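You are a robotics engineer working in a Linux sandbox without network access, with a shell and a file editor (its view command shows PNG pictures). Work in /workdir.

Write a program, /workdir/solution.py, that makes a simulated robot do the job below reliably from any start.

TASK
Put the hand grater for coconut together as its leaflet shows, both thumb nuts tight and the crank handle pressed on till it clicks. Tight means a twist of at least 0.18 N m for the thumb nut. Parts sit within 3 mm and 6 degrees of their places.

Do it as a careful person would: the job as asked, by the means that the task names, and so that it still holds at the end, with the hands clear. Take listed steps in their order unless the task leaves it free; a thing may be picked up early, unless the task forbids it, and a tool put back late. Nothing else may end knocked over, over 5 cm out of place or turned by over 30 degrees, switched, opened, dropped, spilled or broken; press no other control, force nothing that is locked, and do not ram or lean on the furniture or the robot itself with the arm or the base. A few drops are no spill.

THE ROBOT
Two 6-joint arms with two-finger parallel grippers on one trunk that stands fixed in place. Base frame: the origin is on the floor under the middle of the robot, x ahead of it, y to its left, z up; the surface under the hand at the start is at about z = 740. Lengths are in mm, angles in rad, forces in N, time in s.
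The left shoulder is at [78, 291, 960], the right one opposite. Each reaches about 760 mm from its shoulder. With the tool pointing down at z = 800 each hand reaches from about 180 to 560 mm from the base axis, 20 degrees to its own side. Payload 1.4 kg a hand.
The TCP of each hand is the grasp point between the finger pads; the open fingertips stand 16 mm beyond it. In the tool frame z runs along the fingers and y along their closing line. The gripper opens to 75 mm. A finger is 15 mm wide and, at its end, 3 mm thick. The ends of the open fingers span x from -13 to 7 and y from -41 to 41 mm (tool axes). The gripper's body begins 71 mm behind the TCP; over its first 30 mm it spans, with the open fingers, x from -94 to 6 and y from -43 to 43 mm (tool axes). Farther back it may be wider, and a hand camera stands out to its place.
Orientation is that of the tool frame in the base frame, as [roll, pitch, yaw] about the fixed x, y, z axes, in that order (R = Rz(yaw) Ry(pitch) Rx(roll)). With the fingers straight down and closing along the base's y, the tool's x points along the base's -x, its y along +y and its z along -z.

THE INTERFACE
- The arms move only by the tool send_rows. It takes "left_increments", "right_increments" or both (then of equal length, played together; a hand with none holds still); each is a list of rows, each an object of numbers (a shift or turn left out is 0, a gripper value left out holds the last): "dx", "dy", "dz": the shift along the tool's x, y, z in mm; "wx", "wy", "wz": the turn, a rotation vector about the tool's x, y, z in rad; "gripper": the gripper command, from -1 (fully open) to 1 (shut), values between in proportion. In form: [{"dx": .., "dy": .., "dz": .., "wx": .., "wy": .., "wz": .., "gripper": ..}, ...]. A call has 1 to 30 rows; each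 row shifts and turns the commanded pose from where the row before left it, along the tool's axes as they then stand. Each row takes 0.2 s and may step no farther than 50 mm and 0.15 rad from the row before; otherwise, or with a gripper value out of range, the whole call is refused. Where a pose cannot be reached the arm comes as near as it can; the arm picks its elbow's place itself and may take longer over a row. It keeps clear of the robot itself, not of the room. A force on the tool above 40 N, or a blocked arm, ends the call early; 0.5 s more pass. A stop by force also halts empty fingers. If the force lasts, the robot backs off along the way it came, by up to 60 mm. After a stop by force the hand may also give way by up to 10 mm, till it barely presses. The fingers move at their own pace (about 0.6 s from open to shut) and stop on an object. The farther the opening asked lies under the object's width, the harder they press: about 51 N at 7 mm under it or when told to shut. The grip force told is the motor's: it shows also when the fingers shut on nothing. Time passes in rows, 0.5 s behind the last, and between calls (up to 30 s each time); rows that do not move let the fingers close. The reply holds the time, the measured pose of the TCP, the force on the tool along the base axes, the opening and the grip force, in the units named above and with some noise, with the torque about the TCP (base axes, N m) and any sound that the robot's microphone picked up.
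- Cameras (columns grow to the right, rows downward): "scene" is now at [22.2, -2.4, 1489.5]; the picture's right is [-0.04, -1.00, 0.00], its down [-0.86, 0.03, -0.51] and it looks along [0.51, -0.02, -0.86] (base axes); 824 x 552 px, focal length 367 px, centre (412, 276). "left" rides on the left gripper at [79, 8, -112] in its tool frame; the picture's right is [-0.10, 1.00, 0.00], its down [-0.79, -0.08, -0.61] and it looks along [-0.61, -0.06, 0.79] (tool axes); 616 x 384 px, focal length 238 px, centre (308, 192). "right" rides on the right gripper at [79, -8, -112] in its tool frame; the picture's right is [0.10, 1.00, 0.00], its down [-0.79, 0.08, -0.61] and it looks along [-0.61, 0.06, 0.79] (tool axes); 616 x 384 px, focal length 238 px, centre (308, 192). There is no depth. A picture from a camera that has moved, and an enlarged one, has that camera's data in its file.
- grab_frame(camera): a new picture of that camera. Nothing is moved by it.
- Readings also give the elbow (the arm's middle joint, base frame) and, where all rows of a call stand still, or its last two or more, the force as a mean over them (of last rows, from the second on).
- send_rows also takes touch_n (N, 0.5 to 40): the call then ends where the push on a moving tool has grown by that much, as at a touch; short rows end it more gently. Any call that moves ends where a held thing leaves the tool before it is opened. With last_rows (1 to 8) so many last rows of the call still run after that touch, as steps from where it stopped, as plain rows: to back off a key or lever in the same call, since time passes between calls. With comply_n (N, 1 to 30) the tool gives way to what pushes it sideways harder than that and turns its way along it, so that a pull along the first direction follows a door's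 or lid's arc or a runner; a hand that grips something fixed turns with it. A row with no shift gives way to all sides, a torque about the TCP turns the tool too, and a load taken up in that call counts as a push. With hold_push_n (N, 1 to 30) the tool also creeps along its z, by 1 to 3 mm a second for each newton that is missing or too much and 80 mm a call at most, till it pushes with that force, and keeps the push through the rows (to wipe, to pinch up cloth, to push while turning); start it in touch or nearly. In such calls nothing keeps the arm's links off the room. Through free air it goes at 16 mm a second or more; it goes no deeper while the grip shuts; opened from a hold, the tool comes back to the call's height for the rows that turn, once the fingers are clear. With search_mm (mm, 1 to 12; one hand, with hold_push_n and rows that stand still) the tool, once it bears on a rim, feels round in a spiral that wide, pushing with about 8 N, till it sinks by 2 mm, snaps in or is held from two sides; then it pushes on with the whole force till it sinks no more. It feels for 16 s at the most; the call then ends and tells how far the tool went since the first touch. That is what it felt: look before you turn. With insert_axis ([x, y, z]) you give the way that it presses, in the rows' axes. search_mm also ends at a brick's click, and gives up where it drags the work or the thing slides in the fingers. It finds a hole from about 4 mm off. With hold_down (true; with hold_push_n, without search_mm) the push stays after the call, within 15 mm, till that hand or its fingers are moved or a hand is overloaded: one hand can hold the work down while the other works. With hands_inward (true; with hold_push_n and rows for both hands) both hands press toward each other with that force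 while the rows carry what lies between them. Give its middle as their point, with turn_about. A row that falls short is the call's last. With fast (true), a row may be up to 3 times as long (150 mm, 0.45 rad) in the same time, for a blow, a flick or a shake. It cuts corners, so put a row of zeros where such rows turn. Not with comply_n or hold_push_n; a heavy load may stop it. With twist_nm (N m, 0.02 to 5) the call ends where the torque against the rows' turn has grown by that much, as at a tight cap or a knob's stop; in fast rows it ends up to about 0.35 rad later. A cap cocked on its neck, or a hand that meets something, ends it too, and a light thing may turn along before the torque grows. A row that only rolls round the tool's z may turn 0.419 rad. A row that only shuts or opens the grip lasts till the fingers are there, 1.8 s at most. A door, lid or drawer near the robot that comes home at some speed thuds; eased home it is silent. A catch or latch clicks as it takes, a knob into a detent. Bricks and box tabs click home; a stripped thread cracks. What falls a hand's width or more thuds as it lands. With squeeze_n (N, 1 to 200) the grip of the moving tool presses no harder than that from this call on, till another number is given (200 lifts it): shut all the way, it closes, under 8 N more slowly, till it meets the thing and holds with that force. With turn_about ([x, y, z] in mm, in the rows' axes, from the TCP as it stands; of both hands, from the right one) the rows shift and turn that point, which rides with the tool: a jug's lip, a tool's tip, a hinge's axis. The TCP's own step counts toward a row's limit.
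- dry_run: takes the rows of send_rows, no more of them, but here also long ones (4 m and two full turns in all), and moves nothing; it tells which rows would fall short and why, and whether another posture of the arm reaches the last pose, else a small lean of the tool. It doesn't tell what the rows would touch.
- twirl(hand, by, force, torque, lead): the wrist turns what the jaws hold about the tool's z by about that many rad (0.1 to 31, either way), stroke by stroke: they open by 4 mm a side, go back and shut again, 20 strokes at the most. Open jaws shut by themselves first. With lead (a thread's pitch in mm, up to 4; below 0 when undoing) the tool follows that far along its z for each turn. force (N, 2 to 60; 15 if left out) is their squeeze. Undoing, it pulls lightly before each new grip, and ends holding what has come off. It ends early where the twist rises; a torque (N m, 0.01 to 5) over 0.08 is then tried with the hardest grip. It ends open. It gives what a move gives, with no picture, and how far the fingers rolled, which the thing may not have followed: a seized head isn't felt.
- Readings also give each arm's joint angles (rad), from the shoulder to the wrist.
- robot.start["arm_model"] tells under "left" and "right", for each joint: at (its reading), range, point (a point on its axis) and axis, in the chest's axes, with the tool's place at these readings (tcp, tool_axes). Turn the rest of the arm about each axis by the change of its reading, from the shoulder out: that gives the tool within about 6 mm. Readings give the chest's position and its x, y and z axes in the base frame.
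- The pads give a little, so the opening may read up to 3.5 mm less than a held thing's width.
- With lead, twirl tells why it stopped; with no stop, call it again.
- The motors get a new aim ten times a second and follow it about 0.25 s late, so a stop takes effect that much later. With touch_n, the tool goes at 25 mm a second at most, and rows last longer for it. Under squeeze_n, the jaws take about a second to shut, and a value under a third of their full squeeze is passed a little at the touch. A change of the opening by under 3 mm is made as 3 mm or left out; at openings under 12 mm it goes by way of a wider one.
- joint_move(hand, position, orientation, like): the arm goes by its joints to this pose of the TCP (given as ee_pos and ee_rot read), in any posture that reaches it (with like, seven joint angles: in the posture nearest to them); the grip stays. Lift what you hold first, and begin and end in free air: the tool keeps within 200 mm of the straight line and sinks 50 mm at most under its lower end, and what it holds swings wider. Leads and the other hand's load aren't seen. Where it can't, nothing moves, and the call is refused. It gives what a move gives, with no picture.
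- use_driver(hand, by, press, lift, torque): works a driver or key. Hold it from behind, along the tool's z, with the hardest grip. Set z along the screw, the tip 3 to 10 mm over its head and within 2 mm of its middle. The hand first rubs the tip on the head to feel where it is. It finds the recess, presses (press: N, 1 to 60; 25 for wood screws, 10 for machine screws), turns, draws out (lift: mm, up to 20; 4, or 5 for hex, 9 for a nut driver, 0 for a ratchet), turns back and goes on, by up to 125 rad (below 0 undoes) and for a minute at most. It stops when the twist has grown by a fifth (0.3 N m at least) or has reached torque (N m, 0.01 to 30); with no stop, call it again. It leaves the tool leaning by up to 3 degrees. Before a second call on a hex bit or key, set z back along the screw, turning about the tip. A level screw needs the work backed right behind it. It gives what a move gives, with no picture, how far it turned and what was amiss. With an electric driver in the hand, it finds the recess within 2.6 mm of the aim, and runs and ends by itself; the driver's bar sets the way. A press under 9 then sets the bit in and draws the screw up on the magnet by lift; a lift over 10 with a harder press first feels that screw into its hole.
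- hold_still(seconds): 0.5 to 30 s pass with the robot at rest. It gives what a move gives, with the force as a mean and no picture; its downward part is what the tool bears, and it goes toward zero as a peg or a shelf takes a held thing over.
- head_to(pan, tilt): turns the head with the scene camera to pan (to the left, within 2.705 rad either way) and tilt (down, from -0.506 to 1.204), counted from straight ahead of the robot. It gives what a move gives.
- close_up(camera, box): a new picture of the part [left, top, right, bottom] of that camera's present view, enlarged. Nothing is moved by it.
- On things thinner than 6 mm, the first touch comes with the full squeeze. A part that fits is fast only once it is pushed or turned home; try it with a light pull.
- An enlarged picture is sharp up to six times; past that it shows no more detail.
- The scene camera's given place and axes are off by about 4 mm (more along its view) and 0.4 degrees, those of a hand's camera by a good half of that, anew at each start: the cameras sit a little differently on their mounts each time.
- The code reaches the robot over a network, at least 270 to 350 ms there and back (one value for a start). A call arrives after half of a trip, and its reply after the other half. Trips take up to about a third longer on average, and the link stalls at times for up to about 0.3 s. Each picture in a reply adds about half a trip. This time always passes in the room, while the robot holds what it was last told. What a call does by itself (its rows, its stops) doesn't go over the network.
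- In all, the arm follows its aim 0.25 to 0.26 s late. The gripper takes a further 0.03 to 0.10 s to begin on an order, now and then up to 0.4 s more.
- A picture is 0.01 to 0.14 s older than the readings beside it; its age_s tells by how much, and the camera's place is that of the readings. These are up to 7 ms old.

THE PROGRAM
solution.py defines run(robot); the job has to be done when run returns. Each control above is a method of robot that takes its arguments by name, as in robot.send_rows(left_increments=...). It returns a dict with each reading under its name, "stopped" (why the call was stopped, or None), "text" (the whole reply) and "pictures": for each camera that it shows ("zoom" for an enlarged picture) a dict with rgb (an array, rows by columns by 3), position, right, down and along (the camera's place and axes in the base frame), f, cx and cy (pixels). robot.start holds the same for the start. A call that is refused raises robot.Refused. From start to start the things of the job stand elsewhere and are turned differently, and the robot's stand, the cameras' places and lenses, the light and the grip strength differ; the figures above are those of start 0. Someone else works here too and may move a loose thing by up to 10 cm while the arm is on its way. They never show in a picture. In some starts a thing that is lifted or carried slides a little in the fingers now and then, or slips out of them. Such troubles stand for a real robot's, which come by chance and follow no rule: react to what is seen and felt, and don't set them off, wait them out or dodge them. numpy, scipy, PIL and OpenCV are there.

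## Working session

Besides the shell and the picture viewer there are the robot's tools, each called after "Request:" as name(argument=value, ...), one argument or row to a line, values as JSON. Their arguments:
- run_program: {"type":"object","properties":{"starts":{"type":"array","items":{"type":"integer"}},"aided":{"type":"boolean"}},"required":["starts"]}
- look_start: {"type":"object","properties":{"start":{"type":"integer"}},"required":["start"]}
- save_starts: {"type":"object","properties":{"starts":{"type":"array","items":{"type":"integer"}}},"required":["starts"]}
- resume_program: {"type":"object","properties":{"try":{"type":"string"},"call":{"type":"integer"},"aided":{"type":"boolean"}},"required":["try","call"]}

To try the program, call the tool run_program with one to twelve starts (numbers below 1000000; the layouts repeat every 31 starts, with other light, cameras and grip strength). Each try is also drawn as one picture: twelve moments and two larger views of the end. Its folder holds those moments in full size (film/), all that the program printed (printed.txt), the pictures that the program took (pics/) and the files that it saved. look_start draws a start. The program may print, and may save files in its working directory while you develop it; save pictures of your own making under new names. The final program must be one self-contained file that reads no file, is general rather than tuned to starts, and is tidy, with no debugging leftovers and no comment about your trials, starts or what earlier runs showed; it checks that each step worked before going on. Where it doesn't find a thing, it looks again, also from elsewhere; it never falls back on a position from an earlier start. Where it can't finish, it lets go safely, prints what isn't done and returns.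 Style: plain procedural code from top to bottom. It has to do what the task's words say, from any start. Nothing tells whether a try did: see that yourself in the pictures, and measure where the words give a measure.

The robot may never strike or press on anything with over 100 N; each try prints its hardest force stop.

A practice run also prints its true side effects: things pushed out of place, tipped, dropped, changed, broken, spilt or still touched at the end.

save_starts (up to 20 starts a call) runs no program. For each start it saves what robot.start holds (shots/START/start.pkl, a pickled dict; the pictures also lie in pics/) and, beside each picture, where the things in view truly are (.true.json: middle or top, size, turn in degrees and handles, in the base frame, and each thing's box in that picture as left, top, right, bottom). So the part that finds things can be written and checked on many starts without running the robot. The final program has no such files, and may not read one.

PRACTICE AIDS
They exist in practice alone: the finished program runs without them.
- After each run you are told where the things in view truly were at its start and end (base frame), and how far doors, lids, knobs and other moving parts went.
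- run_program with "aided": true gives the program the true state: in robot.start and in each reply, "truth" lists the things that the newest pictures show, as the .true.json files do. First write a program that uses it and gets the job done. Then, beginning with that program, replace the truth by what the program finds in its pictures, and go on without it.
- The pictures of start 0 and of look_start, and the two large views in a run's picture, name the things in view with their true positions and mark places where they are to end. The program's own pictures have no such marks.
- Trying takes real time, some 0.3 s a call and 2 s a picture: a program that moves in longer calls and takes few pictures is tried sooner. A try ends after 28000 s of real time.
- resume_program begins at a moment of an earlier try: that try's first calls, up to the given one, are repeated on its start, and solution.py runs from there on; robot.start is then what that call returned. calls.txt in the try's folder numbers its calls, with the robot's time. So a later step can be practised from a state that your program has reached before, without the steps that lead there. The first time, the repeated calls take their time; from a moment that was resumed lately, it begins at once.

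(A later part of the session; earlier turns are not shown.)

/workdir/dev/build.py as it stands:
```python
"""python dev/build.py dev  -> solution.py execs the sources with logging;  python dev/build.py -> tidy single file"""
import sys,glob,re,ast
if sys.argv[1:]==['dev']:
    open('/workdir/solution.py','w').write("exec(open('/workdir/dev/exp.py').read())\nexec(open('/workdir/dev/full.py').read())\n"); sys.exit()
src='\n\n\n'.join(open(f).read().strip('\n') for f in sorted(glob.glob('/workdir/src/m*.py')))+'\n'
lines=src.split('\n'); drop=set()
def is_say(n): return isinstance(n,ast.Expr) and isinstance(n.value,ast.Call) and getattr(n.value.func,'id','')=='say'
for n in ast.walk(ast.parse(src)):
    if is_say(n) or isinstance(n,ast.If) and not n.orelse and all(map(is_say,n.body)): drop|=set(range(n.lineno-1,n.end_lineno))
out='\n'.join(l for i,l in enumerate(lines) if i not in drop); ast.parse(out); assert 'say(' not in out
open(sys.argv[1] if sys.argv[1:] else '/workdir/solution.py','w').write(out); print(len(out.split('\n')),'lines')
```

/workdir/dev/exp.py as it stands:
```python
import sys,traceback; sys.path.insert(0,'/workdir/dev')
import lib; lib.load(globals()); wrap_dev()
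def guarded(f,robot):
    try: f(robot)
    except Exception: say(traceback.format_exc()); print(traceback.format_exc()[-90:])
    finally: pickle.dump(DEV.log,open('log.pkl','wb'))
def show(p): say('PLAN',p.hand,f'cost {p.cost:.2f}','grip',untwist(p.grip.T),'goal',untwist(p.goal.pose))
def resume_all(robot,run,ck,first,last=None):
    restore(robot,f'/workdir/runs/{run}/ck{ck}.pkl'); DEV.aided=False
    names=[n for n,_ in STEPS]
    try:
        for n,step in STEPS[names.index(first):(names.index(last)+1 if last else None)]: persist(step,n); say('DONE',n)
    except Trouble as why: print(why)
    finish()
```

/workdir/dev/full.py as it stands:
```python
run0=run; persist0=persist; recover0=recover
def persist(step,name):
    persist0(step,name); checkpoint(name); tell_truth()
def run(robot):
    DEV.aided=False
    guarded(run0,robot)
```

```bash
cd /workdir; cat src/m6a_find.py src/m8a_tow.py
```

```text
# ---------------------------------------------------------------- finding parts in a picture

def outline(core, radius, step, turns, merit, rest=(0, 0, 0)):
    """How a part that lies in one way is searched for: a disc that shows its paint, the steps, and the merit of a find."""
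    return Bag(core=np.array(core, float), radius=radius, step=step, turns=turns, merit=merit, rest=np.array(rest) * DEG)


# For each kind, first the way in which it is laid out, then the ways in which it may lie after a slip.
OUTLINES = dict(
    frame=[outline((0, 0, 18), 60, 10., range(0, 180, 6), .6)],
    hopper=[outline((0, 0, 3), 54, 6., range(0, 180, 6), .54)],
    pan=[outline((0, 0, 20), 36, 6., range(0, 180, 6), .61)],
    roller=[outline((0, 0, 0), 14, 4., range(0, 360, 6), .5)],
    crank=[outline((12, 0, 0), 6, 2.5, range(0, 360, 8), .62, (turn, 0, 0)) for turn in (88, -88)],
    block=[outline((0, 0, 18), 9, 2.5, range(0, 180, 10), .54), outline((0, 0, 14), 7, 2.5, range(0, 360, 10), .55, (90, 0, 0)),
           outline((0, 0, 9), 7, 2.5, range(0, 360, 10), .55, (0, 90, 0)), outline((0, 0, 12), 8, 2.5, range(0, 180, 10), .62, (180, 0, 0))],
    nut=[outline((0, 0, 18), 6, 2.5, range(0, 360, step), merit, (0, turn, 0))
         for turn, step, merit in ((0, 360, .58), (69, 15, .58), (90, 15, .58), (180, 360, .63))],
    pusher=[outline((0, 0, 50), 20, 3.5, range(0, 180, 12), .59)]
    + [outline((0, 0, 26), 18, 3.5, range(0, 360, 10), .59, rest) for rest in ((83.6, 0, 0), (0, 81.8, 0))])
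WOOD = PAINTS.index('wood')


def ring(radius, count=8):
    t = np.arange(count) * 2 * np.pi / count
    return np.c_[np.cos(t), np.sin(t), np.zeros(count)] * radius


def resting(kind, sort):
    """The pose of a part that lies on the table in that way, with its core over the origin."""
    T = pose(w=sort.rest)
    return shifted(T, apply(T, sort.core) * (-1, -1, 0) + UP * (TABLE - apply(T, SHAPES[kind].corners)[:, 2].min()))


def masked(view, covers):
    """The pixels that these solids hide."""
    mask = np.zeros(view.rgb.shape[:2], np.uint8)
    for solids, T, _ in covers:
        for C in (apply(T, s.corners) for s in solids):
            if C[:, 2].min() > 1:
                cv2.fillConvexPoly(mask, cv2.convexHull(np.int32(project(view, C).clip(-9999, 9999))), 1)
    return mask > 0


def in_sight(view, unhidden, C):
    """Which of the points C (camera axes) show in a view, and their pixels."""
    u = project(view, C)
    return (C[..., 2] > 20) & (u > 0).all(-1) & (u < np.array(unhidden.shape[::-1]) - 1).all(-1) & pixels(unhidden[None], 0, u), u


def gripper_pixels(view):
    mask = masked(view, [view.gripper])
    mask[int(.7 * len(mask)):, int(.3 * mask.shape[1]):int(.74 * mask.shape[1])] = True
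    return mask


def unhidden(view):
    """The pixels that show neither the gripper nor a known part."""
    return ~morph(masked(view, covers_in(view)) | gripper_pixels(view), cv2.MORPH_DILATE, 3)


def sightings(view, kind, sort):
    """Poses on the table at which a wide view may show a part of that kind, with their scores, best first."""
    body, T = SHAPES[kind], resting(kind, sort)
    back, free, paint = inv(camera(view.hand)), unhidden(view), PAINTS.index(body.solids[0].paint)
    core, reach = apply(T, sort.core), norm(apply(T, body.corners)[:, :2], axis=1).max()
    places = np.stack(np.meshgrid(np.arange(60, 820, sort.step), np.arange(-820, 820, sort.step), [0]), -1).reshape(-1, 3)
    C = apply(back, places + core)
    places = places[in_sight(view, free, C)[0] & (norm(C, axis=1) < 620)]
    promise = np.ones(len(places))
    for points, layer, least in ((core + ring(sort.radius), paint, .7), (UP * TABLE + ring(reach + 12, 16), WOOD, .3)):
        shows, u = in_sight(view, free, apply(back, places[:, None] + points))
        share = np.sum(shows & pixels(view.paints, layer, u), 1) / np.maximum(shows.sum(1), .6 * len(points))
        places, promise = places[share >= least], (promise * share)[share >= least]
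    busy = np.min([cv2.GaussianBlur(edges * free, (0, 0), 9) for edges in edge_maps(view)], 0)
    promise *= pixels(busy[None], 0, project(view, apply(back, places + core))) if paint == WOOD else 1
    scale = min(1, 620 / (sort.step * view.f))
    small, found = shrunk(view, scale), []
    for _ in range(12 if paint == WOOD else 5):
        if not promise.any():
            break
        patch = norm(places - places[promise.argmax()], axis=1) < 40 + reach / 4
        P, promise = places[patch & (promise > 0)], promise * ~patch
        for angle in sort.turns:
            S = pose(w=UP * angle * DEG) @ T
            points = edge_points(small, body, back @ shifted(S, P.mean(0)), [], 2.)
            few = slice(None, None, 1 + len(points.u) // 70)
            if len(points.u) < 10:
                continue
            C = apply(back @ S, points.P[few]) + (P @ back[:3, :3].T)[:, None]
            shows, u = in_sight(view, free, C)
            n, side = points.n[few], np.round(np.arctan2(points.n[few, 1], points.n[few, 0]) * 8 / np.pi).astype(int) % 8
            inside, outside = [pixels(view.paints, points.paint[few], u + k * n / scale) for k in (-2, 2.5)]
            score = pixels(edge_maps(small), side, project(small, C)) * (.4 + .6 * inside)
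            score *= 1 - .6 * (outside & points.rim[few] & (points.paint[few] != WOOD))
            score = np.sum(score * shows, 1) / np.maximum(shows.sum(1), .8 * len(n))
            found += [Bag(T=shifted(S, P[k]), score=score[k], sort=sort) for k in np.argsort(-score)[:2]]
    best = []
    for one in sorted(found, key=lambda one: -one.score):
        if len(best) < 6 and all(gap(one.T, b.T) @ np.array([1, 50]) > 25 for b in best):
            best.append(one)
    return best


def share_in_sight(view, name):
    """How much of a part's edges would show in a view if its own solids alone hid them."""
    body, T = now.parts[name].shape, inv(camera(view.hand)) @ where(name)
    C = apply(T, body.dots)
    shows, u = in_sight(view, np.ones(view.rgb.shape[:2], bool), C)
    for solids, S, _ in covers_in(view, name):
        shows &= ~hidden(solids, apply(inv(S), C), inv(S)[:3, 3], 0)
    return shows.mean()


def merit_of(name, fit):
    """How surely a fit shows that part: by its edges, its paint within them, and other paint around them."""
    if not fit or not fit.good:
        return 0
    body, view, points = now.parts[name].shape, fit.view, fit.points
    paint = body.solids[0].paint
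    paints = {s.paint for s in body.solids} | ({'steel'} if paint == 'black' else set())
    within = masked(view, [(body.solids, fit.T, 0)])
    inner = morph(within, cv2.MORPH_ERODE, 3) & ~masked(view, [view.gripper])
    filled = view.paints[[PAINTS.index(p) for p in paints]].any(0)[inner].sum() / max(inner.sum(), 1)
    beside = (points.u + (3 + view.f / 200) * points.n)[points.rim]
    beside = beside[~pixels((within | masked(view, covers_in(view, name)))[None], 0, beside)]
    alike = pixels(view.paints, PAINTS.index(paint), beside) & ~pixels(view.paints, WOOD, beside)
    return fit.quality * filled * (1 - alike.sum() / max(len(beside), 1) * (.15 if paint in ('steel', 'red') else .8))


def try_sighting(view, name, T, sort):
    """Note a part as it was sighted, along that line of sight, and measure it in an enlarged view."""
    note(name, 'table', T, flat_spread(T, 60, 1.5 / len(sort.turns) if len(sort.turns) > 1 else .01))
    sight = unit(apply(inv(T), camera(view.hand)[:3, 3]) - sort.core)
    A = (np.eye(3) - np.outer(sight, sight)) @ np.c_[np.eye(3), np.cross(sort.core, np.eye(3))] / (.5 * sort.step)
    absorb(slope(lambda: inv(camera(view.hand)) @ where(name), [view.hand, name]), A.T @ A, np.zeros(6))
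    fit = measure(view, name)
    return merit_of(name, fit) * (share_in_sight(view, name) > .8)


def spot(wide, name, sorts):
    """Look for a part that is not noted yet: try its best sightings, the best also turned, and keep what fits best."""
    before, best = (now.x, now.P), None
    seen = [sightings(wide, kind_of(name), sort)[:4 if len(sorts) == 1 else 2] for sort in sorts]
    least = max([.33] + [.8 * one.score for one in sum(seen, [])])
    for one in [one for one in sum(seen, []) if one.score > least] + [None]:
        if one is None:
            if not best or len(best.sort.turns) == 1:
                break
            core = apply(best.part.pose, best.sort.core)
            one = Bag(T=shifted(pose(w=UP * best.sort.turns.stop / 2 * DEG) @ shifted(best.part.pose, -core), core), sort=best.sort)
        now.x, now.P = before[0].copy(), before[1].copy()
        merit = try_sighting(photo(wide.hand, apply(one.T, SHAPES[kind_of(name)].corners)), name, one.T, one.sort)
        part = now.parts.pop(name)
        say('sighting', name, round(merit, 2), level(one.T), one.sort.rest / DEG)
        if merit - one.sort.merit > (best.lead if best else 0):
            best = Bag(lead=merit - one.sort.merit, state=(now.x, now.P), part=part, sort=one.sort)
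    now.x, now.P = best.state if best else before
    if best:
        now.parts[name] = best.part
        now.unsure[name] = camera(wide.hand)[:3, 3]
    return bool(best)


def confirm(wide, name):
    """Look at a newly found part from a second place; it is forgotten if it is not there."""
    eye = camera(wide.hand)[:3, 3]
    if norm(eye - now.unsure[name]) > 60 and norm(eye - where(name)[:3, 3]) < 560 and share_in_sight(wide, name) > .85:
        view = photo(wide.hand, apply(where(name), now.parts[name].shape.corners))
        fit = measure(view, name, leeway(name))
        merit = merit_of(name, fit)
        say('confirm', name, round(merit, 2))
        del now.unsure[name]
        if merit < OUTLINES[kind_of(name)][0].merit - .1:
            del now.parts[name]


def missing():
    return sorted((name for name in NAMES if name not in now.parts), key=lambda name: list(OUTLINES).index(kind_of(name)))


def search(hand, tipped=False):
    """From where the hand is: tie its camera to the known parts, confirm the new ones and look for the missing ones."""
    look(hand)
    wide = now.view
    if not now.parts or any(fit and fit.good for name, fit in now.fits.items() if now.parts[name].on != hand):
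        for name in list(now.unsure):
            confirm(wide, name)
        in_vain = set()
        for name in missing():
            sorts = OUTLINES[kind_of(name)]
            if kind_of(name) not in in_vain and not spot(wide, name, sorts if tipped else sorts[:1]):
                in_vain.add(kind_of(name))
    return wide


def hull(points):
    """The cells within the hull of points that are given in cells, column first."""
    return cv2.fillConvexPoly(np.zeros(CELLS, np.uint8), cv2.convexHull(np.int32(np.round(points))), 1) > 0


def morph(cells, how, size):
    return cv2.morphologyEx(np.uint8(cells), how, np.ones((size, size))) > 0


def table_top(wooden, near):
    """The cells between the table's ends and behind its front edge, which the wooden cells near the parts show best."""
    angle = cv2.minAreaRect(np.float32(CELL_MIDDLES[wooden & near, :2]))[2] * DEG
    along, depth = sorted(np.moveaxis((CELL_MIDDLES @ rot(UP * angle))[..., :2], 2, 0), key=lambda side: -np.ptp(side[wooden]))
    depth = depth * np.sign(depth[wooden & near].mean())
    return (depth > depth[wooden & near].min() + 5) & (along > along[wooden].min() + 5) & (along < along[wooden].max() - 5)


def map_table(views):
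    """From the views of the survey: which cells are bare table, and how high other things may stand on the rest."""
    shown, bare = np.zeros(CELLS), np.zeros(CELLS)
    for view in views:
        steady = now.x[SLOT[view.hand]]
        back = inv(ARM_BASE[view.hand] @ twist(steady[12:18]) @ chain(view.joints + steady[:6]) @ mount(view.hand))
        parts = masked(view, [(part.shape.solids, back @ where(name), 0) for name, part in now.parts.items()])
        covered = morph(parts | gripper_pixels(view), cv2.MORPH_DILATE, 7)
        plain = view.paints[WOOD] & (norm(np.gradient(view.image[..., 0]), axis=0) < .065)
        C = apply(back, CELL_MIDDLES)
        shows, u = in_sight(view, ~covered, C)
        shows &= norm(C, axis=-1) < 750
        shown += shows
        bare += shows & pixels(morph(plain | covered, cv2.MORPH_ERODE, 5)[None], 0, u)
    under = np.any([footprint(part.shape, where(name), 1) for name, part in now.parts.items()], 0)
    clear = under | (bare >= np.maximum(1, .35 * shown))
    between = hull(np.argwhere(under)[:, ::-1])
    top = table_top(morph(clear, cv2.MORPH_OPEN, 6) | under, morph(between, cv2.MORPH_DILATE, 31))
    clutter = morph(morph(top & ~clear, cv2.MORPH_CLOSE, 3) & ~under, cv2.MORPH_OPEN, 3)
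    now.ground = TABLE + clutter * np.clip(1.5 * CELL * cv2.distanceTransform(np.uint8(clutter), cv2.DIST_L2, 5), 80, 200)
    beside = top & morph(between, cv2.MORPH_DILATE, 25) & morph(bare >= np.maximum(2, .7 * shown), cv2.MORPH_CLOSE, 3)
    now.table = (between | beside) & ~clutter


# ---------------------------------------------------------------- surveying the table

def viewpoint(hand, inward, out, roll):
    """A pose high over the table: turned inward and rolled by these angles, and near (0) or far (1)."""
    side = 1 if hand == 'right' else -1
    return ARM_BASE[hand] @ chain([side * inward * DEG, .1 + .28 * out, 1.55 - .28 * out, 1.44, 0, side * roll * DEG])


def viewpoints():
    return [(hand, viewpoint(hand, inward, out, roll)) for hand in HANDS
            for inward in (-25, 0, 25, 50) for out in (0, 1) for roll in (-95, 0, 95)]


def look_from(hand, T):
    park(other(hand))
    if not held_by(hand):
        set_fingers(hand, 0)
    travel(hand, T)


def seen_well(hand, T, P):
    """How well the hand's camera would see points with the tool at T, from 0 to 1."""
    lens, C = now.lens[hand], apply(inv(T @ mount(hand)), P)
    u = np.abs(project(lens, C) - lens.centre * (1, .72)) / lens.centre
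    behind_hand = (project(lens, C)[..., 1] > lens.centre[1] * (.72 + 1.6 * u[..., 0])) & (u[..., 0] < .5)
    return ((C[..., 2] > 20) & (u < (.88, .6)).all(-1) & ~behind_hand) * np.clip((600 - norm(C, axis=-1)) / 200, 0, 1)


def survey(first=(), near=None):
    """Look from the given places, then from those that show most of what is still wanted, till all parts are sure."""
    places, views, first, seen, hand = viewpoints(), [], list(first), np.zeros(CELLS), None
    while first or missing() or now.unsure:
        if len(views) > 24:
            raise Trouble(f"the {' and '.join(missing() + list(now.unsure))} cannot be found")
        if first:
            hand, T = first.pop(0)
        else:
            known = np.array([where(name)[:3, 3] for name in now.parts] if near is None else [near]).reshape(-1, 3)
            off = norm(CELL_MIDDLES[:, :, None, :2] - known[:, :2], axis=-1).min(-1, initial=600)
            wanted = (np.exp(-(off / 150) ** 2) + .01) * .3 ** seen * bool(missing())

            def gain(place):
                sure = sum(seen_well(*place, where(name)[:3, 3]) for name, eye in now.unsure.items()
                           if norm((place[1] @ mount(place[0]))[:3, 3] - eye) > 80)
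                return (np.sum(wanted * seen_well(*place, CELL_MIDDLES)) / (wanted.sum() + 1e-9) + sure / 3) * (1 if place[0] == hand else .8)

            hand, T = places.pop(int(np.argmax([gain(place) for place in places])))
        look_from(hand, T)
        views.append(search(hand, tipped=near is not None or len(views) > 14))
        seen += seen_well(hand, T, CELL_MIDDLES)
        say('view', hand, 'missing', missing(), 'unsure', list(now.unsure))
    return views


def search_anew(name):
    """Forget how a part lies and search for it, first round its last place."""
    near = where(name)[:3, 3]
    del now.parts[name]
    survey(near=near)
# ---------------------------------------------------------------- drawing the frame nearer
#
# The thumb nuts are hard to fit with the arm stretched, so a frame that stands far off is slid into easy reach.

EASY_REACH, LIFT = 475., 8.


def farthest_stud(shift):
    studs = apply(where('frame'), [(60, 55, 0), (-60, -55, 0)]) + shift
    return np.min([norm((studs - ARM_BASE[hand][:3, 3])[:, :2], axis=1) for hand in HANDS], 0).max()


def corridor(shift):
    """The cells that the frame comes near when it is slid by that much."""
    corners = apply(where('frame'), SHAPES['frame'].solids[0].corners)
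    return footprint(Bag(corners=np.r_[corners, corners + shift]), np.eye(4), 2)


def tow_grip(shift, skip):
    """The best hand and grip to slide the frame by that much, or None. The named parts will be out of the way."""
    take = where('frame') @ np.array([grip.T for grip in GRIPS['frame']])
    load = [name for name, part in now.parts.items() if part.on == 'frame']
    pull, best = unit(shift) * (10 + 2 * len(load)) + UP * LIFT, None
    things, others = obstacles(skip), obstacles([*skip, *load, 'frame'])
    for hand in HANDS:
        bent = np.abs([wind_up(inv(ARM_BASE[hand]) @ shifted(take, shift * s), pull) for s in (0, 1)]).max((0, 2))
        costs = (take_costs(hand, take) + take_costs(hand, shifted(take, shift)) - 1 - take[:, 2, 2]
                 + strain(hand, [take, shifted(take, shift)], pull) + np.where(bent < .4, (bent / .2) ** 2, np.inf)
                 + (np.cross(take[:, :3, 3] - where('frame')[:3, 3], unit(shift))[:, 2] / 60) ** 2)
        for k in np.argsort(costs)[:8]:
            if costs[k] < (best.cost if best else np.inf):
                grip = GRIPS['frame'][k]
                cost = costs[k] + bad_luck(hand, take[k]) + crowding(pick_poses(take[k])[:3], grip.opening, things)
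                cost += crowding([shifted(take[k], shift * s + UP * dz) for s in (.3, .6, 1) for dz in (0, -12)], grip.opening, others)
                if cost < (best.cost if best else np.inf):
                    best = Bag(hand=hand, grip=grip, cost=cost, shift=shift, force=pull @ unit(shift))
    return best


def easy_to_take(name, things, limit):
    """Whether some grip takes a loose part from among these things for less than that cost."""
    grips = GRIPS[kind_of(name)]
    take = where(name) @ np.array([grip.T for grip in grips])
    costs = np.min([take_costs(hand, take) for hand in HANDS], 0)
    return any(costs[g] + crowding(pick_poses(take[g])[:3], grips[g].opening, things) < limit for g in np.argsort(costs)[:40])


def hemmed_in(name, built, limits):
    """Whether the frame, with the things to be built on it, makes it cost more than a limit to take a loose part."""
    others = obstacles([n for n, part in now.parts.items() if 'frame' in (n, part.on)])
    return gap(where(name), where('frame'))[0] < 280 and any(
        not easy_to_take(name, obstacles() + built, limit) and easy_to_take(name, others, limit - .7) for limit in limits)


def after_tow(shift, loose):
    """With the frame slid by that much: whether the crank can be pressed on, and which of the loose parts are hemmed in."""
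    frame = now.parts['frame']
    home, frame.pose = frame.pose, shifted(frame.pose, shift)
    fits = any(crank_cost(S) < np.inf for S in HALF_TURNS)
    hemmed = [name for name in loose if fits and hemmed_in(name, [], (4, 20))]
    frame.pose = home
    return fits, hemmed


def tow_plan(gone):
    """Where to slide the frame, how, and which parts are in its way; or None if it is best left where it is.

    The parts named as gone can be fitted first, so it costs nothing if they are in the way.
    """
    def stretch(shift):
        return max(farthest_stud(shift) - EASY_REACH, 0) / 20

    loose = {name: footprint(part.shape, where(name)) for name, part in now.parts.items() if part.on == 'table' and name != 'frame'}
    free, here, choices = now.table & (now.ground <= TABLE), corridor(0), []
    for x, y in product(range(-240, 1, 15), range(-210, 211, 15)):
        shift = np.array([x, y, 0.])
        cost = 1 + stretch(shift) + norm(shift) / 150
        if cost < stretch(0) and free[corridor(shift) & ~here].all():
            way = corridor(shift) & ~here
            blockers = [name for name, cells in loose.items() if (cells & way).any()]
            choices.append((cost + .7 * len(set(blockers) - set(gone)), shift, blockers))
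    choices, tries = sorted((choice for choice in choices if choice[0] < stretch(0)), key=lambda choice: choice[0]), 0
    while choices and tries < 60:
        (_, shift, blockers), tries = choices.pop(0), tries + 1
        plan = tow_grip(shift, blockers)
        fits, hemmed = after_tow(shift, [name for name in loose if name not in blockers]) if plan else (False, [])
        if fits:
            plan.blockers = {name: corridor(shift) | cells_near(where('frame')[:3, 3] + shift, 180 * (name in hemmed))
                             for name in blockers + hemmed}
            stuck = {name for name, keep_clear in plan.blockers.items()
                     if name not in gone and not set_down_plan(name, spots(name, keep_clear))}
            if not stuck:
                return plan
            choices = [choice for choice in choices if not stuck & set(choice[2]) or norm(choice[1] - shift) > 50]
    return None


def tow(hand, grip, shift, force):
    """Pinch a wall and pull, as hard as it takes and a little upward, till the frame has come that far."""
    reach_for(hand, 'frame', grip)
    now.failed.pop()
    set_grip(hand, 0, squeeze_n=200)
    if abs(opening_of(hand) - grip.width) > 4:
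        raise Trouble('the fingers did not close well on the frame')
    start, frame, most = tool(hand), now.parts['frame'], force + 7
    back = room_behind(hand, shifted(start, shift), grip.opening, [], AHEAD, clear_of('frame', start, grip.width))
    home, force = frame.pose, force - 6
    for _ in range(24):
        come = (tool(hand)[:3, 3] - start[:3, 3]) * (1, 1, 0)
        if (shift - come) @ unit(shift) < 8:
            break
        step = unit(shift - come) * min(20, norm(shift - come))
        pull = unit(step) * force + UP * LIFT
        blocked = play(hand, straight(hand, order_for(hand, shifted(start, come + step), pull), 12.), ends_by='blocked')
        moved = (tool(hand)[:3, 3] - start[:3, 3]) * (1, 1, 0) - come
        say('tow', come + moved, force, err(hand, shifted(start, come + moved)), truth_of('grater frame'))
        stuck = force == most and norm(moved) < 4
        force = min(force + np.clip(.12 * (step - moved) @ unit(step), -2, 2), most)
        frame.pose = shifted(home, come + moved)
        now.way_back[hand] = backed(shifted(start, come + moved), back)
        doubt_more('frame', flat_spread(where('frame'), 2, .02))
        if blocked or stuck:
            break
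    slide(hand, axes(*start[:3, :3].T, tool(hand)[:3, 3]), step=15.)
    set_grip(hand, grip.opening)
    slide(hand, now.way_back.pop(hand), step=12.)
    must_see(hand, 'frame')


def draw_near(gone=()):
    """Slide the frame nearer, a few times at most, if that is worth it and none of the parts named as gone is in the way."""
    effort = 0
    while effort < 4 and (plan := tow_plan(gone)) and not plan.blockers.keys() & gone:
        say('TOW', plan.hand, plan.shift, list(plan.blockers), untwist(plan.grip.T), round(plan.cost, 1), farthest_stud(0), farthest_stud(plan.shift))
        effort += .3 if plan.blockers else 1
        if plan.blockers:
            move_aside(*next(iter(plan.blockers.items())))
        else:
            now.pan_is_flat = now.pan_is_home = False
            tow(plan.hand, plan.grip, plan.shift, plan.force)


# ---------------------------------------------------------------- the steps that need the frame near

def fit_pan(name):
    if now.parts[name].on != 'frame':
        if now.parts[name].on == 'table' and not nudge_plan():
            draw_near()
        lay_pan()
    if not nudge_plan(relative(name)[:3, 3]):
        draw_near()
    centre_pan()


def bring_frame(_):
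    """Blocks that are in the way are fitted first if the hands reach both slots. Sliding shakes the pan about."""
    blocks = [name for name in ('block 1', 'block 2') if now.parts[name].on == 'table']
    reached = blocks and put_costs(GRIPS['block'], block_goals(), HANDS).min((0, 2)).reshape(-1, 2).min(1).max() < 2.5
    draw_near(blocks if reached else ())
    if not now.pan_is_home:
        centre_pan()


def fit_roller(name):
    """Parts that the grater would hem in are moved off while they can still be taken."""
    built = [(SHAPES['roller'], where('frame') @ S @ pose((0, 0, 100))) for S in HALF_TURNS]
    for loose in NAMES[NAMES.index(name) + 1:]:
        if now.parts[name].on == 'table' and hemmed_in(loose, built, (2.2, 4, 20)):
            plan = set_down_plan(loose, spots(loose, cells_near(where('frame')[:3, 3], 190)))
            if plan:
                move(loose, plan)
        if loose == 'hopper':
            built.append((SHAPES[loose], where('frame') @ pose((0, 0, 128))))
    seat(name, roller_goals)
```

```bash
cd /workdir; sleep 300; cat tmp/vx_a.txt tmp/vx_b.txt | cut -c1-330
```

```text
FAIL 0 1 pa tow (ro) tow (pu) tow (cr) tow fr bl bl fr ro ho <The truth value of an array with more than one 29, in drop
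    SIM.truth[name]=T; LOG.append(f'!{name[:2]}{OUTLINES[kind].index(sort)}'); say('SIM',name,untwist(T))
                                                ~~~~~~~~~~~~~~~~~~~~^^^^^^
ValueError: The truth value of an array with more than one element is ambiguous. Use a.any() or a.all()
> <the right hand is held up on its way> <the right hand is held up on its way> <the right hand is held up on its way> <the right hand is held up on its way> <the right hand is held up on its way> <the right hand is held up on its way> <the right hand is held up on its way> GIVEUP  [limit:draw_back/put_back/approach/travel/play 
ok 1 1 pa fr (bl) bl (bl) bl tow (ro) tow fr ro !ho0 <the left arm stopped: slip> ho nu nu (cr) cr pu 29s
FAIL 2 1 pa tow (bl) tow (ro) tow (nu) ?nu <the right camera does not find the nut 1> tow (nu) tow fr bl bl fr ro ho nu (nu) <The truth value of an array with more than one 29, in drop
    SIM.truth[name]=T; LOG.append(f'!{name[:2]}{OUTLINES[kind].index(sort)}'); say('SIM',name,untwist(T))
                                                ~~~~~~~~~~~~~~~~~~~~^^^^^^
ValueError: The truth value of an array with more than one element is ambiguous. Use a.any() or a.all()
> <the left hand is held up on its way> <the left hand is held up on its way> <the left hand is held up on its way> <the left hand is held up on its way> <the left hand is held up on its way> <the left hand is held up on its way> <the left hand is held up on its way> GIVEUP  34s
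ok 3 1 pa fr bl (bl) !bl0 <the right arm stopped: slip> ?bl <the right camera does not find the block 2> bl tow (ro) tow (nu) tow fr !ro0 <the right arm stopped: slip> <no grip takes the roller to its place> ro ho ?nu <the right camera does not find the nut 1> nu !nu0 <the right arm stopped: slip> nu cr pu 71s
ok 4 1 pa tow (ro) tow fr bl bl fr ro ho nu nu (pu) !pu0 <the right arm stopped: slip> (pu) ?pu <the right camera does not find the pusher> (pu) !cr0 <the right arm stopped: slip> (cr) cr ?pu <the right camera does not find the pusher> pu 26s
ok 5 1 pa tow (ro) tow (nu) tow fr bl (bl) ?bl <the right camera does not find the block 2> bl fr ro !ho0 <the left arm stopped: slip> !ho0 <the left arm stopped: slip> ho !nu0 <the left arm stopped: slip> nu !nu0 <the right arm stopped: slip> nu cr pu [load:hoptravel/play/play -6] 34s
ok 6 1 pa fr (bl) bl (bl) bl tow (ro) !ro0 <the right arm stopped: slip> tow (ro) tow fr ro !ho0 <the left arm stopped: slip> ho ?nu <the right camera does not find the nut 1> nu !nu0 <the right arm stopped: slip> nu (cr) ?cr <the left camera does not find the crank> cr pu [load:hoptravel/play/play -3] [hand:persist/fit_nut/fetc
ok 16 1 pa tow (ro) tow fr bl !bl0 <the left arm stopped: slip> !bl0 <the left arm stopped: slip> bl fr ro ho nu nu ?cr <the left camera does not find the crank> cr pu 20s
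FAIL 17 1 pa fr bl (bl) bl fr ro !ho0 <the left arm stopped: slip> ho <The truth value of an array with more than one 29, in drop
    SIM.truth[name]=T; LOG.append(f'!{name[:2]}{OUTLINES[kind].index(sort)}'); say('SIM',name,untwist(T))
                                                ~~~~~~~~~~~~~~~~~~~~^^^^^^
ValueError: The truth value of an array with more than one element is ambiguous. Use a.any() or a.all()
> <the right hand is held up on its way> <the right hand is held up on its way> <the right hand is held up on its way> <the right hand is held up on its way> <the right hand is held up on its way> <the right hand is held up on its way> <the right hand is held up on its way> GIVEUP  13s
FAIL 18 1 pa tow (ro) tow fr bl bl fr ro ho nu ?nu <the left camera does not find the nut 2> ?nu <the left camera does not find the nut 2> <The truth value of an array with more than one 29, in drop
    SIM.truth[name]=T; LOG.append(f'!{name[:2]}{OUTLINES[kind].index(sort)}'); say('SIM',name,untwist(T))
                                                ~~~~~~~~~~~~~~~~~~~~^^^^^^
ValueError: The truth value of an array with more than one element is ambiguous. Use a.any() or a.all()
> <the left hand is held up on its way> <the left hand is held up on its way> <the left hand is held up on its way> <the left hand is held up on its way> <the left hand is held up on its way> GIVEUP  22s
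FAIL 19 1 pa fr bl bl tow (ro) tow fr ro ho nu nu cr <The truth value of an array with more than one 29, in drop
    SIM.truth[name]=T; LOG.append(f'!{name[:2]}{OUTLINES[kind].index(sort)}'); say('SIM',name,untwist(T))
                                                ~~~~~~~~~~~~~~~~~~~~^^^^^^
ValueError: The truth value of an array with more than one element is ambiguous. Use a.any() or a.all()
> <the right hand is held up on its way> <the right hand is held up on its way> <the right hand is held up on its way> <the right hand is held up on its way> <the right hand is held up on its way> <The truth value of an array with more than one 29, in drop
    SIM.truth[name]=T; LOG.append(f'!{name[:2]}{OUTLINES[kind].index(sort)}'); say('SIM',name,untwist(T))
                                                ~~~~~~~~~~~~~~~~~~~~^^^^^^
ValueError: The truth value of an array with more than one element is ambiguous. Use a.any() or a.all()
> <The truth value of an array with more than one 29, in drop
    SIM.truth[name]=T; LOG.append(f'!{name[:2]}{OUTLINES[kind].index(sort)}'); say('SIM',name,untwist(T))
                                                ~~~~~~~~~~~~~~~~~~~~^^^^^^
ValueError: The truth value of an array with more than one element is ambiguous. Use a.any() or a.all()
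> GIVEUP  [limit:draw_back/put_back/approach/travel/play -31] [limit:put_back/approach/travel/play -26] 18s
ok 51.20 1 pa fr !bl0 <the right arm stopped: slip> bl bl tow (cr) ?cr <the right camera does not find the crank> tow (ro) ?ro <the left camera does not find the roller> tow (cr) ?cr <the right camera does not find the crank> tow (ro) tow (cr) tow fr ?ro <the left camera does not find the roller> ro ho nu (pu) ?pu <the right cam
ok 51.21 1 pa fr bl (bl) bl tow (ro) !ro0 <the left arm stopped: slip> tow (ro) tow fr ro ho ?nu <the left camera does not find the nut 1> nu nu (cr) cr pu 26s
FAIL 51.22 1 ?pa <the left camera does not find the pan> pa tow (ro) tow fr bl bl fr ro ho nu nu (pu) <The truth value of an array with more than one 29, in drop
    SIM.truth[name]=T; LOG.append(f'!{name[:2]}{OUTLINES[kind].index(sort)}'); say('SIM',name,untwist(T))
                                                ~~~~~~~~~~~~~~~~~~~~^^^^^^
ValueError: The truth value of an array with more than one element is ambiguous. Use a.any() or a.all()
> <the right hand is held up on its way> <the right hand is held up on its way> <the right hand is held up on its way> <the right hand is held up on its way> <the right hand is held up on its way> <the right hand is held up on its way> <the right hand is held up on its way> GIVEUP  20s
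ok 51.23 1 pa fr bl (bl) ?bl <the left camera does not find the block 2> bl tow (ro) tow (nu) tow fr ro ho !nu0 <the right arm stopped: slip> nu nu cr pu 31s
FAIL 51.24 1 pa fr <The truth value of an array with more than one 29, in drop
    SIM.truth[name]=T; LOG.append(f'!{name[:2]}{OUTLINES[kind].index(sort)}'); say('SIM',name,untwist(T))
                                                ~~~~~~~~~~~~~~~~~~~~^^^^^^
ValueError: The truth value of an array with more than one element is ambiguous. Use a.any() or a.all()
> !bl0 <the right arm stopped: slip> (bl) bl bl tow (ro) tow (pu) tow fr ro ?ho <the left camera does not find the hopper> ?ho <the left camera does not find the hopper> ?ho <the right camera does not find the hopper> ho nu <The truth value of an array with more than one 29, in drop
    SIM.truth[name]=T; LOG.append(f'!{name[:2]}{OUTLINES[kind].index(sort)}'); say('SIM',name,untwist(T))
                                                ~~~~~~~~~~~~~~~~~~~~^^^^^^
ValueError: The truth value of an array with more than one element is ambiguous. Use a.any() or a.all()
> <the right hand is held up on its way> <the right hand is held up on its way> <the right hand is held up on its way> <the right hand is held up on its way> <the right hand is held up on its way> <the right hand is held up on its way> <the right hand is held up on its way> GIVEUP  23s
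FAIL 51.25 1 pa fr bl <The truth value of an array with more than one 29, in drop
    SIM.truth[name]=T; LOG.append(f'!{name[:2]}{OUTLINES[kind].index(sort)}'); say('SIM',name,untwist(T))
                                                ~~~~~~~~~~~~~~~~~~~~^^^^^^
ValueError: The truth value of an array with more than one element is ambiguous. Use a.any() or a.all()
> <the right hand is held up on its way> <the right hand is held up on its way> <the right hand is held up on its way> <the right hand is held up on its way> <the right hand is held up on its way> <the right hand is held up on its way> <the right hand is held up on its way> GIVEUP  8s
ok 51.26 1 pa fr !bl0 <the right arm stopped: slip> bl bl tow (ro) tow fr (nu) ?nu <the left camera does not find the nut 2> !ro0 <the left arm stopped: slip> (ro) ro ho nu nu cr pu 25s
ok 51.27 1 (ro) (pa) pa tow (ro) tow fr bl bl fr (ro) ro !ho0 <the left arm stopped: slip> !ho0 <the left arm stopped: slip> ho nu (nu) !nu0 <the left arm stopped: slip> nu !cr0 <the left arm stopped: slip> (cr) cr pu 41s
FAIL 51.28 1 pa tow (ro) tow (cr) tow fr <The truth value of an array with more than one 29, in drop
    SIM.truth[name]=T; LOG.append(f'!{name[:2]}{OUTLINES[kind].index(sort)}'); say('SIM',name,untwist(T))
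                                                ~~~~~~~~~~~~~~~~~~~~^^^^^^
ValueError: The truth value of an array with more than one element is ambiguous. Use a.any() or a.all()
> <the right hand is held up on its way> <the right hand is held up on its way> <the right hand is held up on its way> <the right hand is held up on its way> <the right hand is held up on its way> <the right hand is held up on its way> <the right hand is held up on its way> GIVEUP  [limit:draw_back/put_back/approach/travel/play 
```

```bash
cd /workdir; pkill -f tmp/vx.py; sed -i 's/OUTLINES\[kind\].index(sort)/[s is sort for s in OUTLINES[kind]].index(True)/' tmp/vx.py
cp -r src tmp/src_052; grep -n "src" dev/sv.py dev/exp.py dev/full.py | head
export OMP_NUM_THREADS=1 OPENBLAS_NUM_THREADS=1
nohup nice -n 19 python tmp/vx.py 0,1,2,3,4,5,6,7,8,9,10,11,12,13,14,15,16,17,18,19,51.20,51.21,51.22,51.23,51.24,51.25,51.26,51.27,51.28,51.29,51.30 1 3 .04 .08 > tmp/vx_a.txt 2>&1 &
python dev/build.py dev
```

```text
(no output)
```

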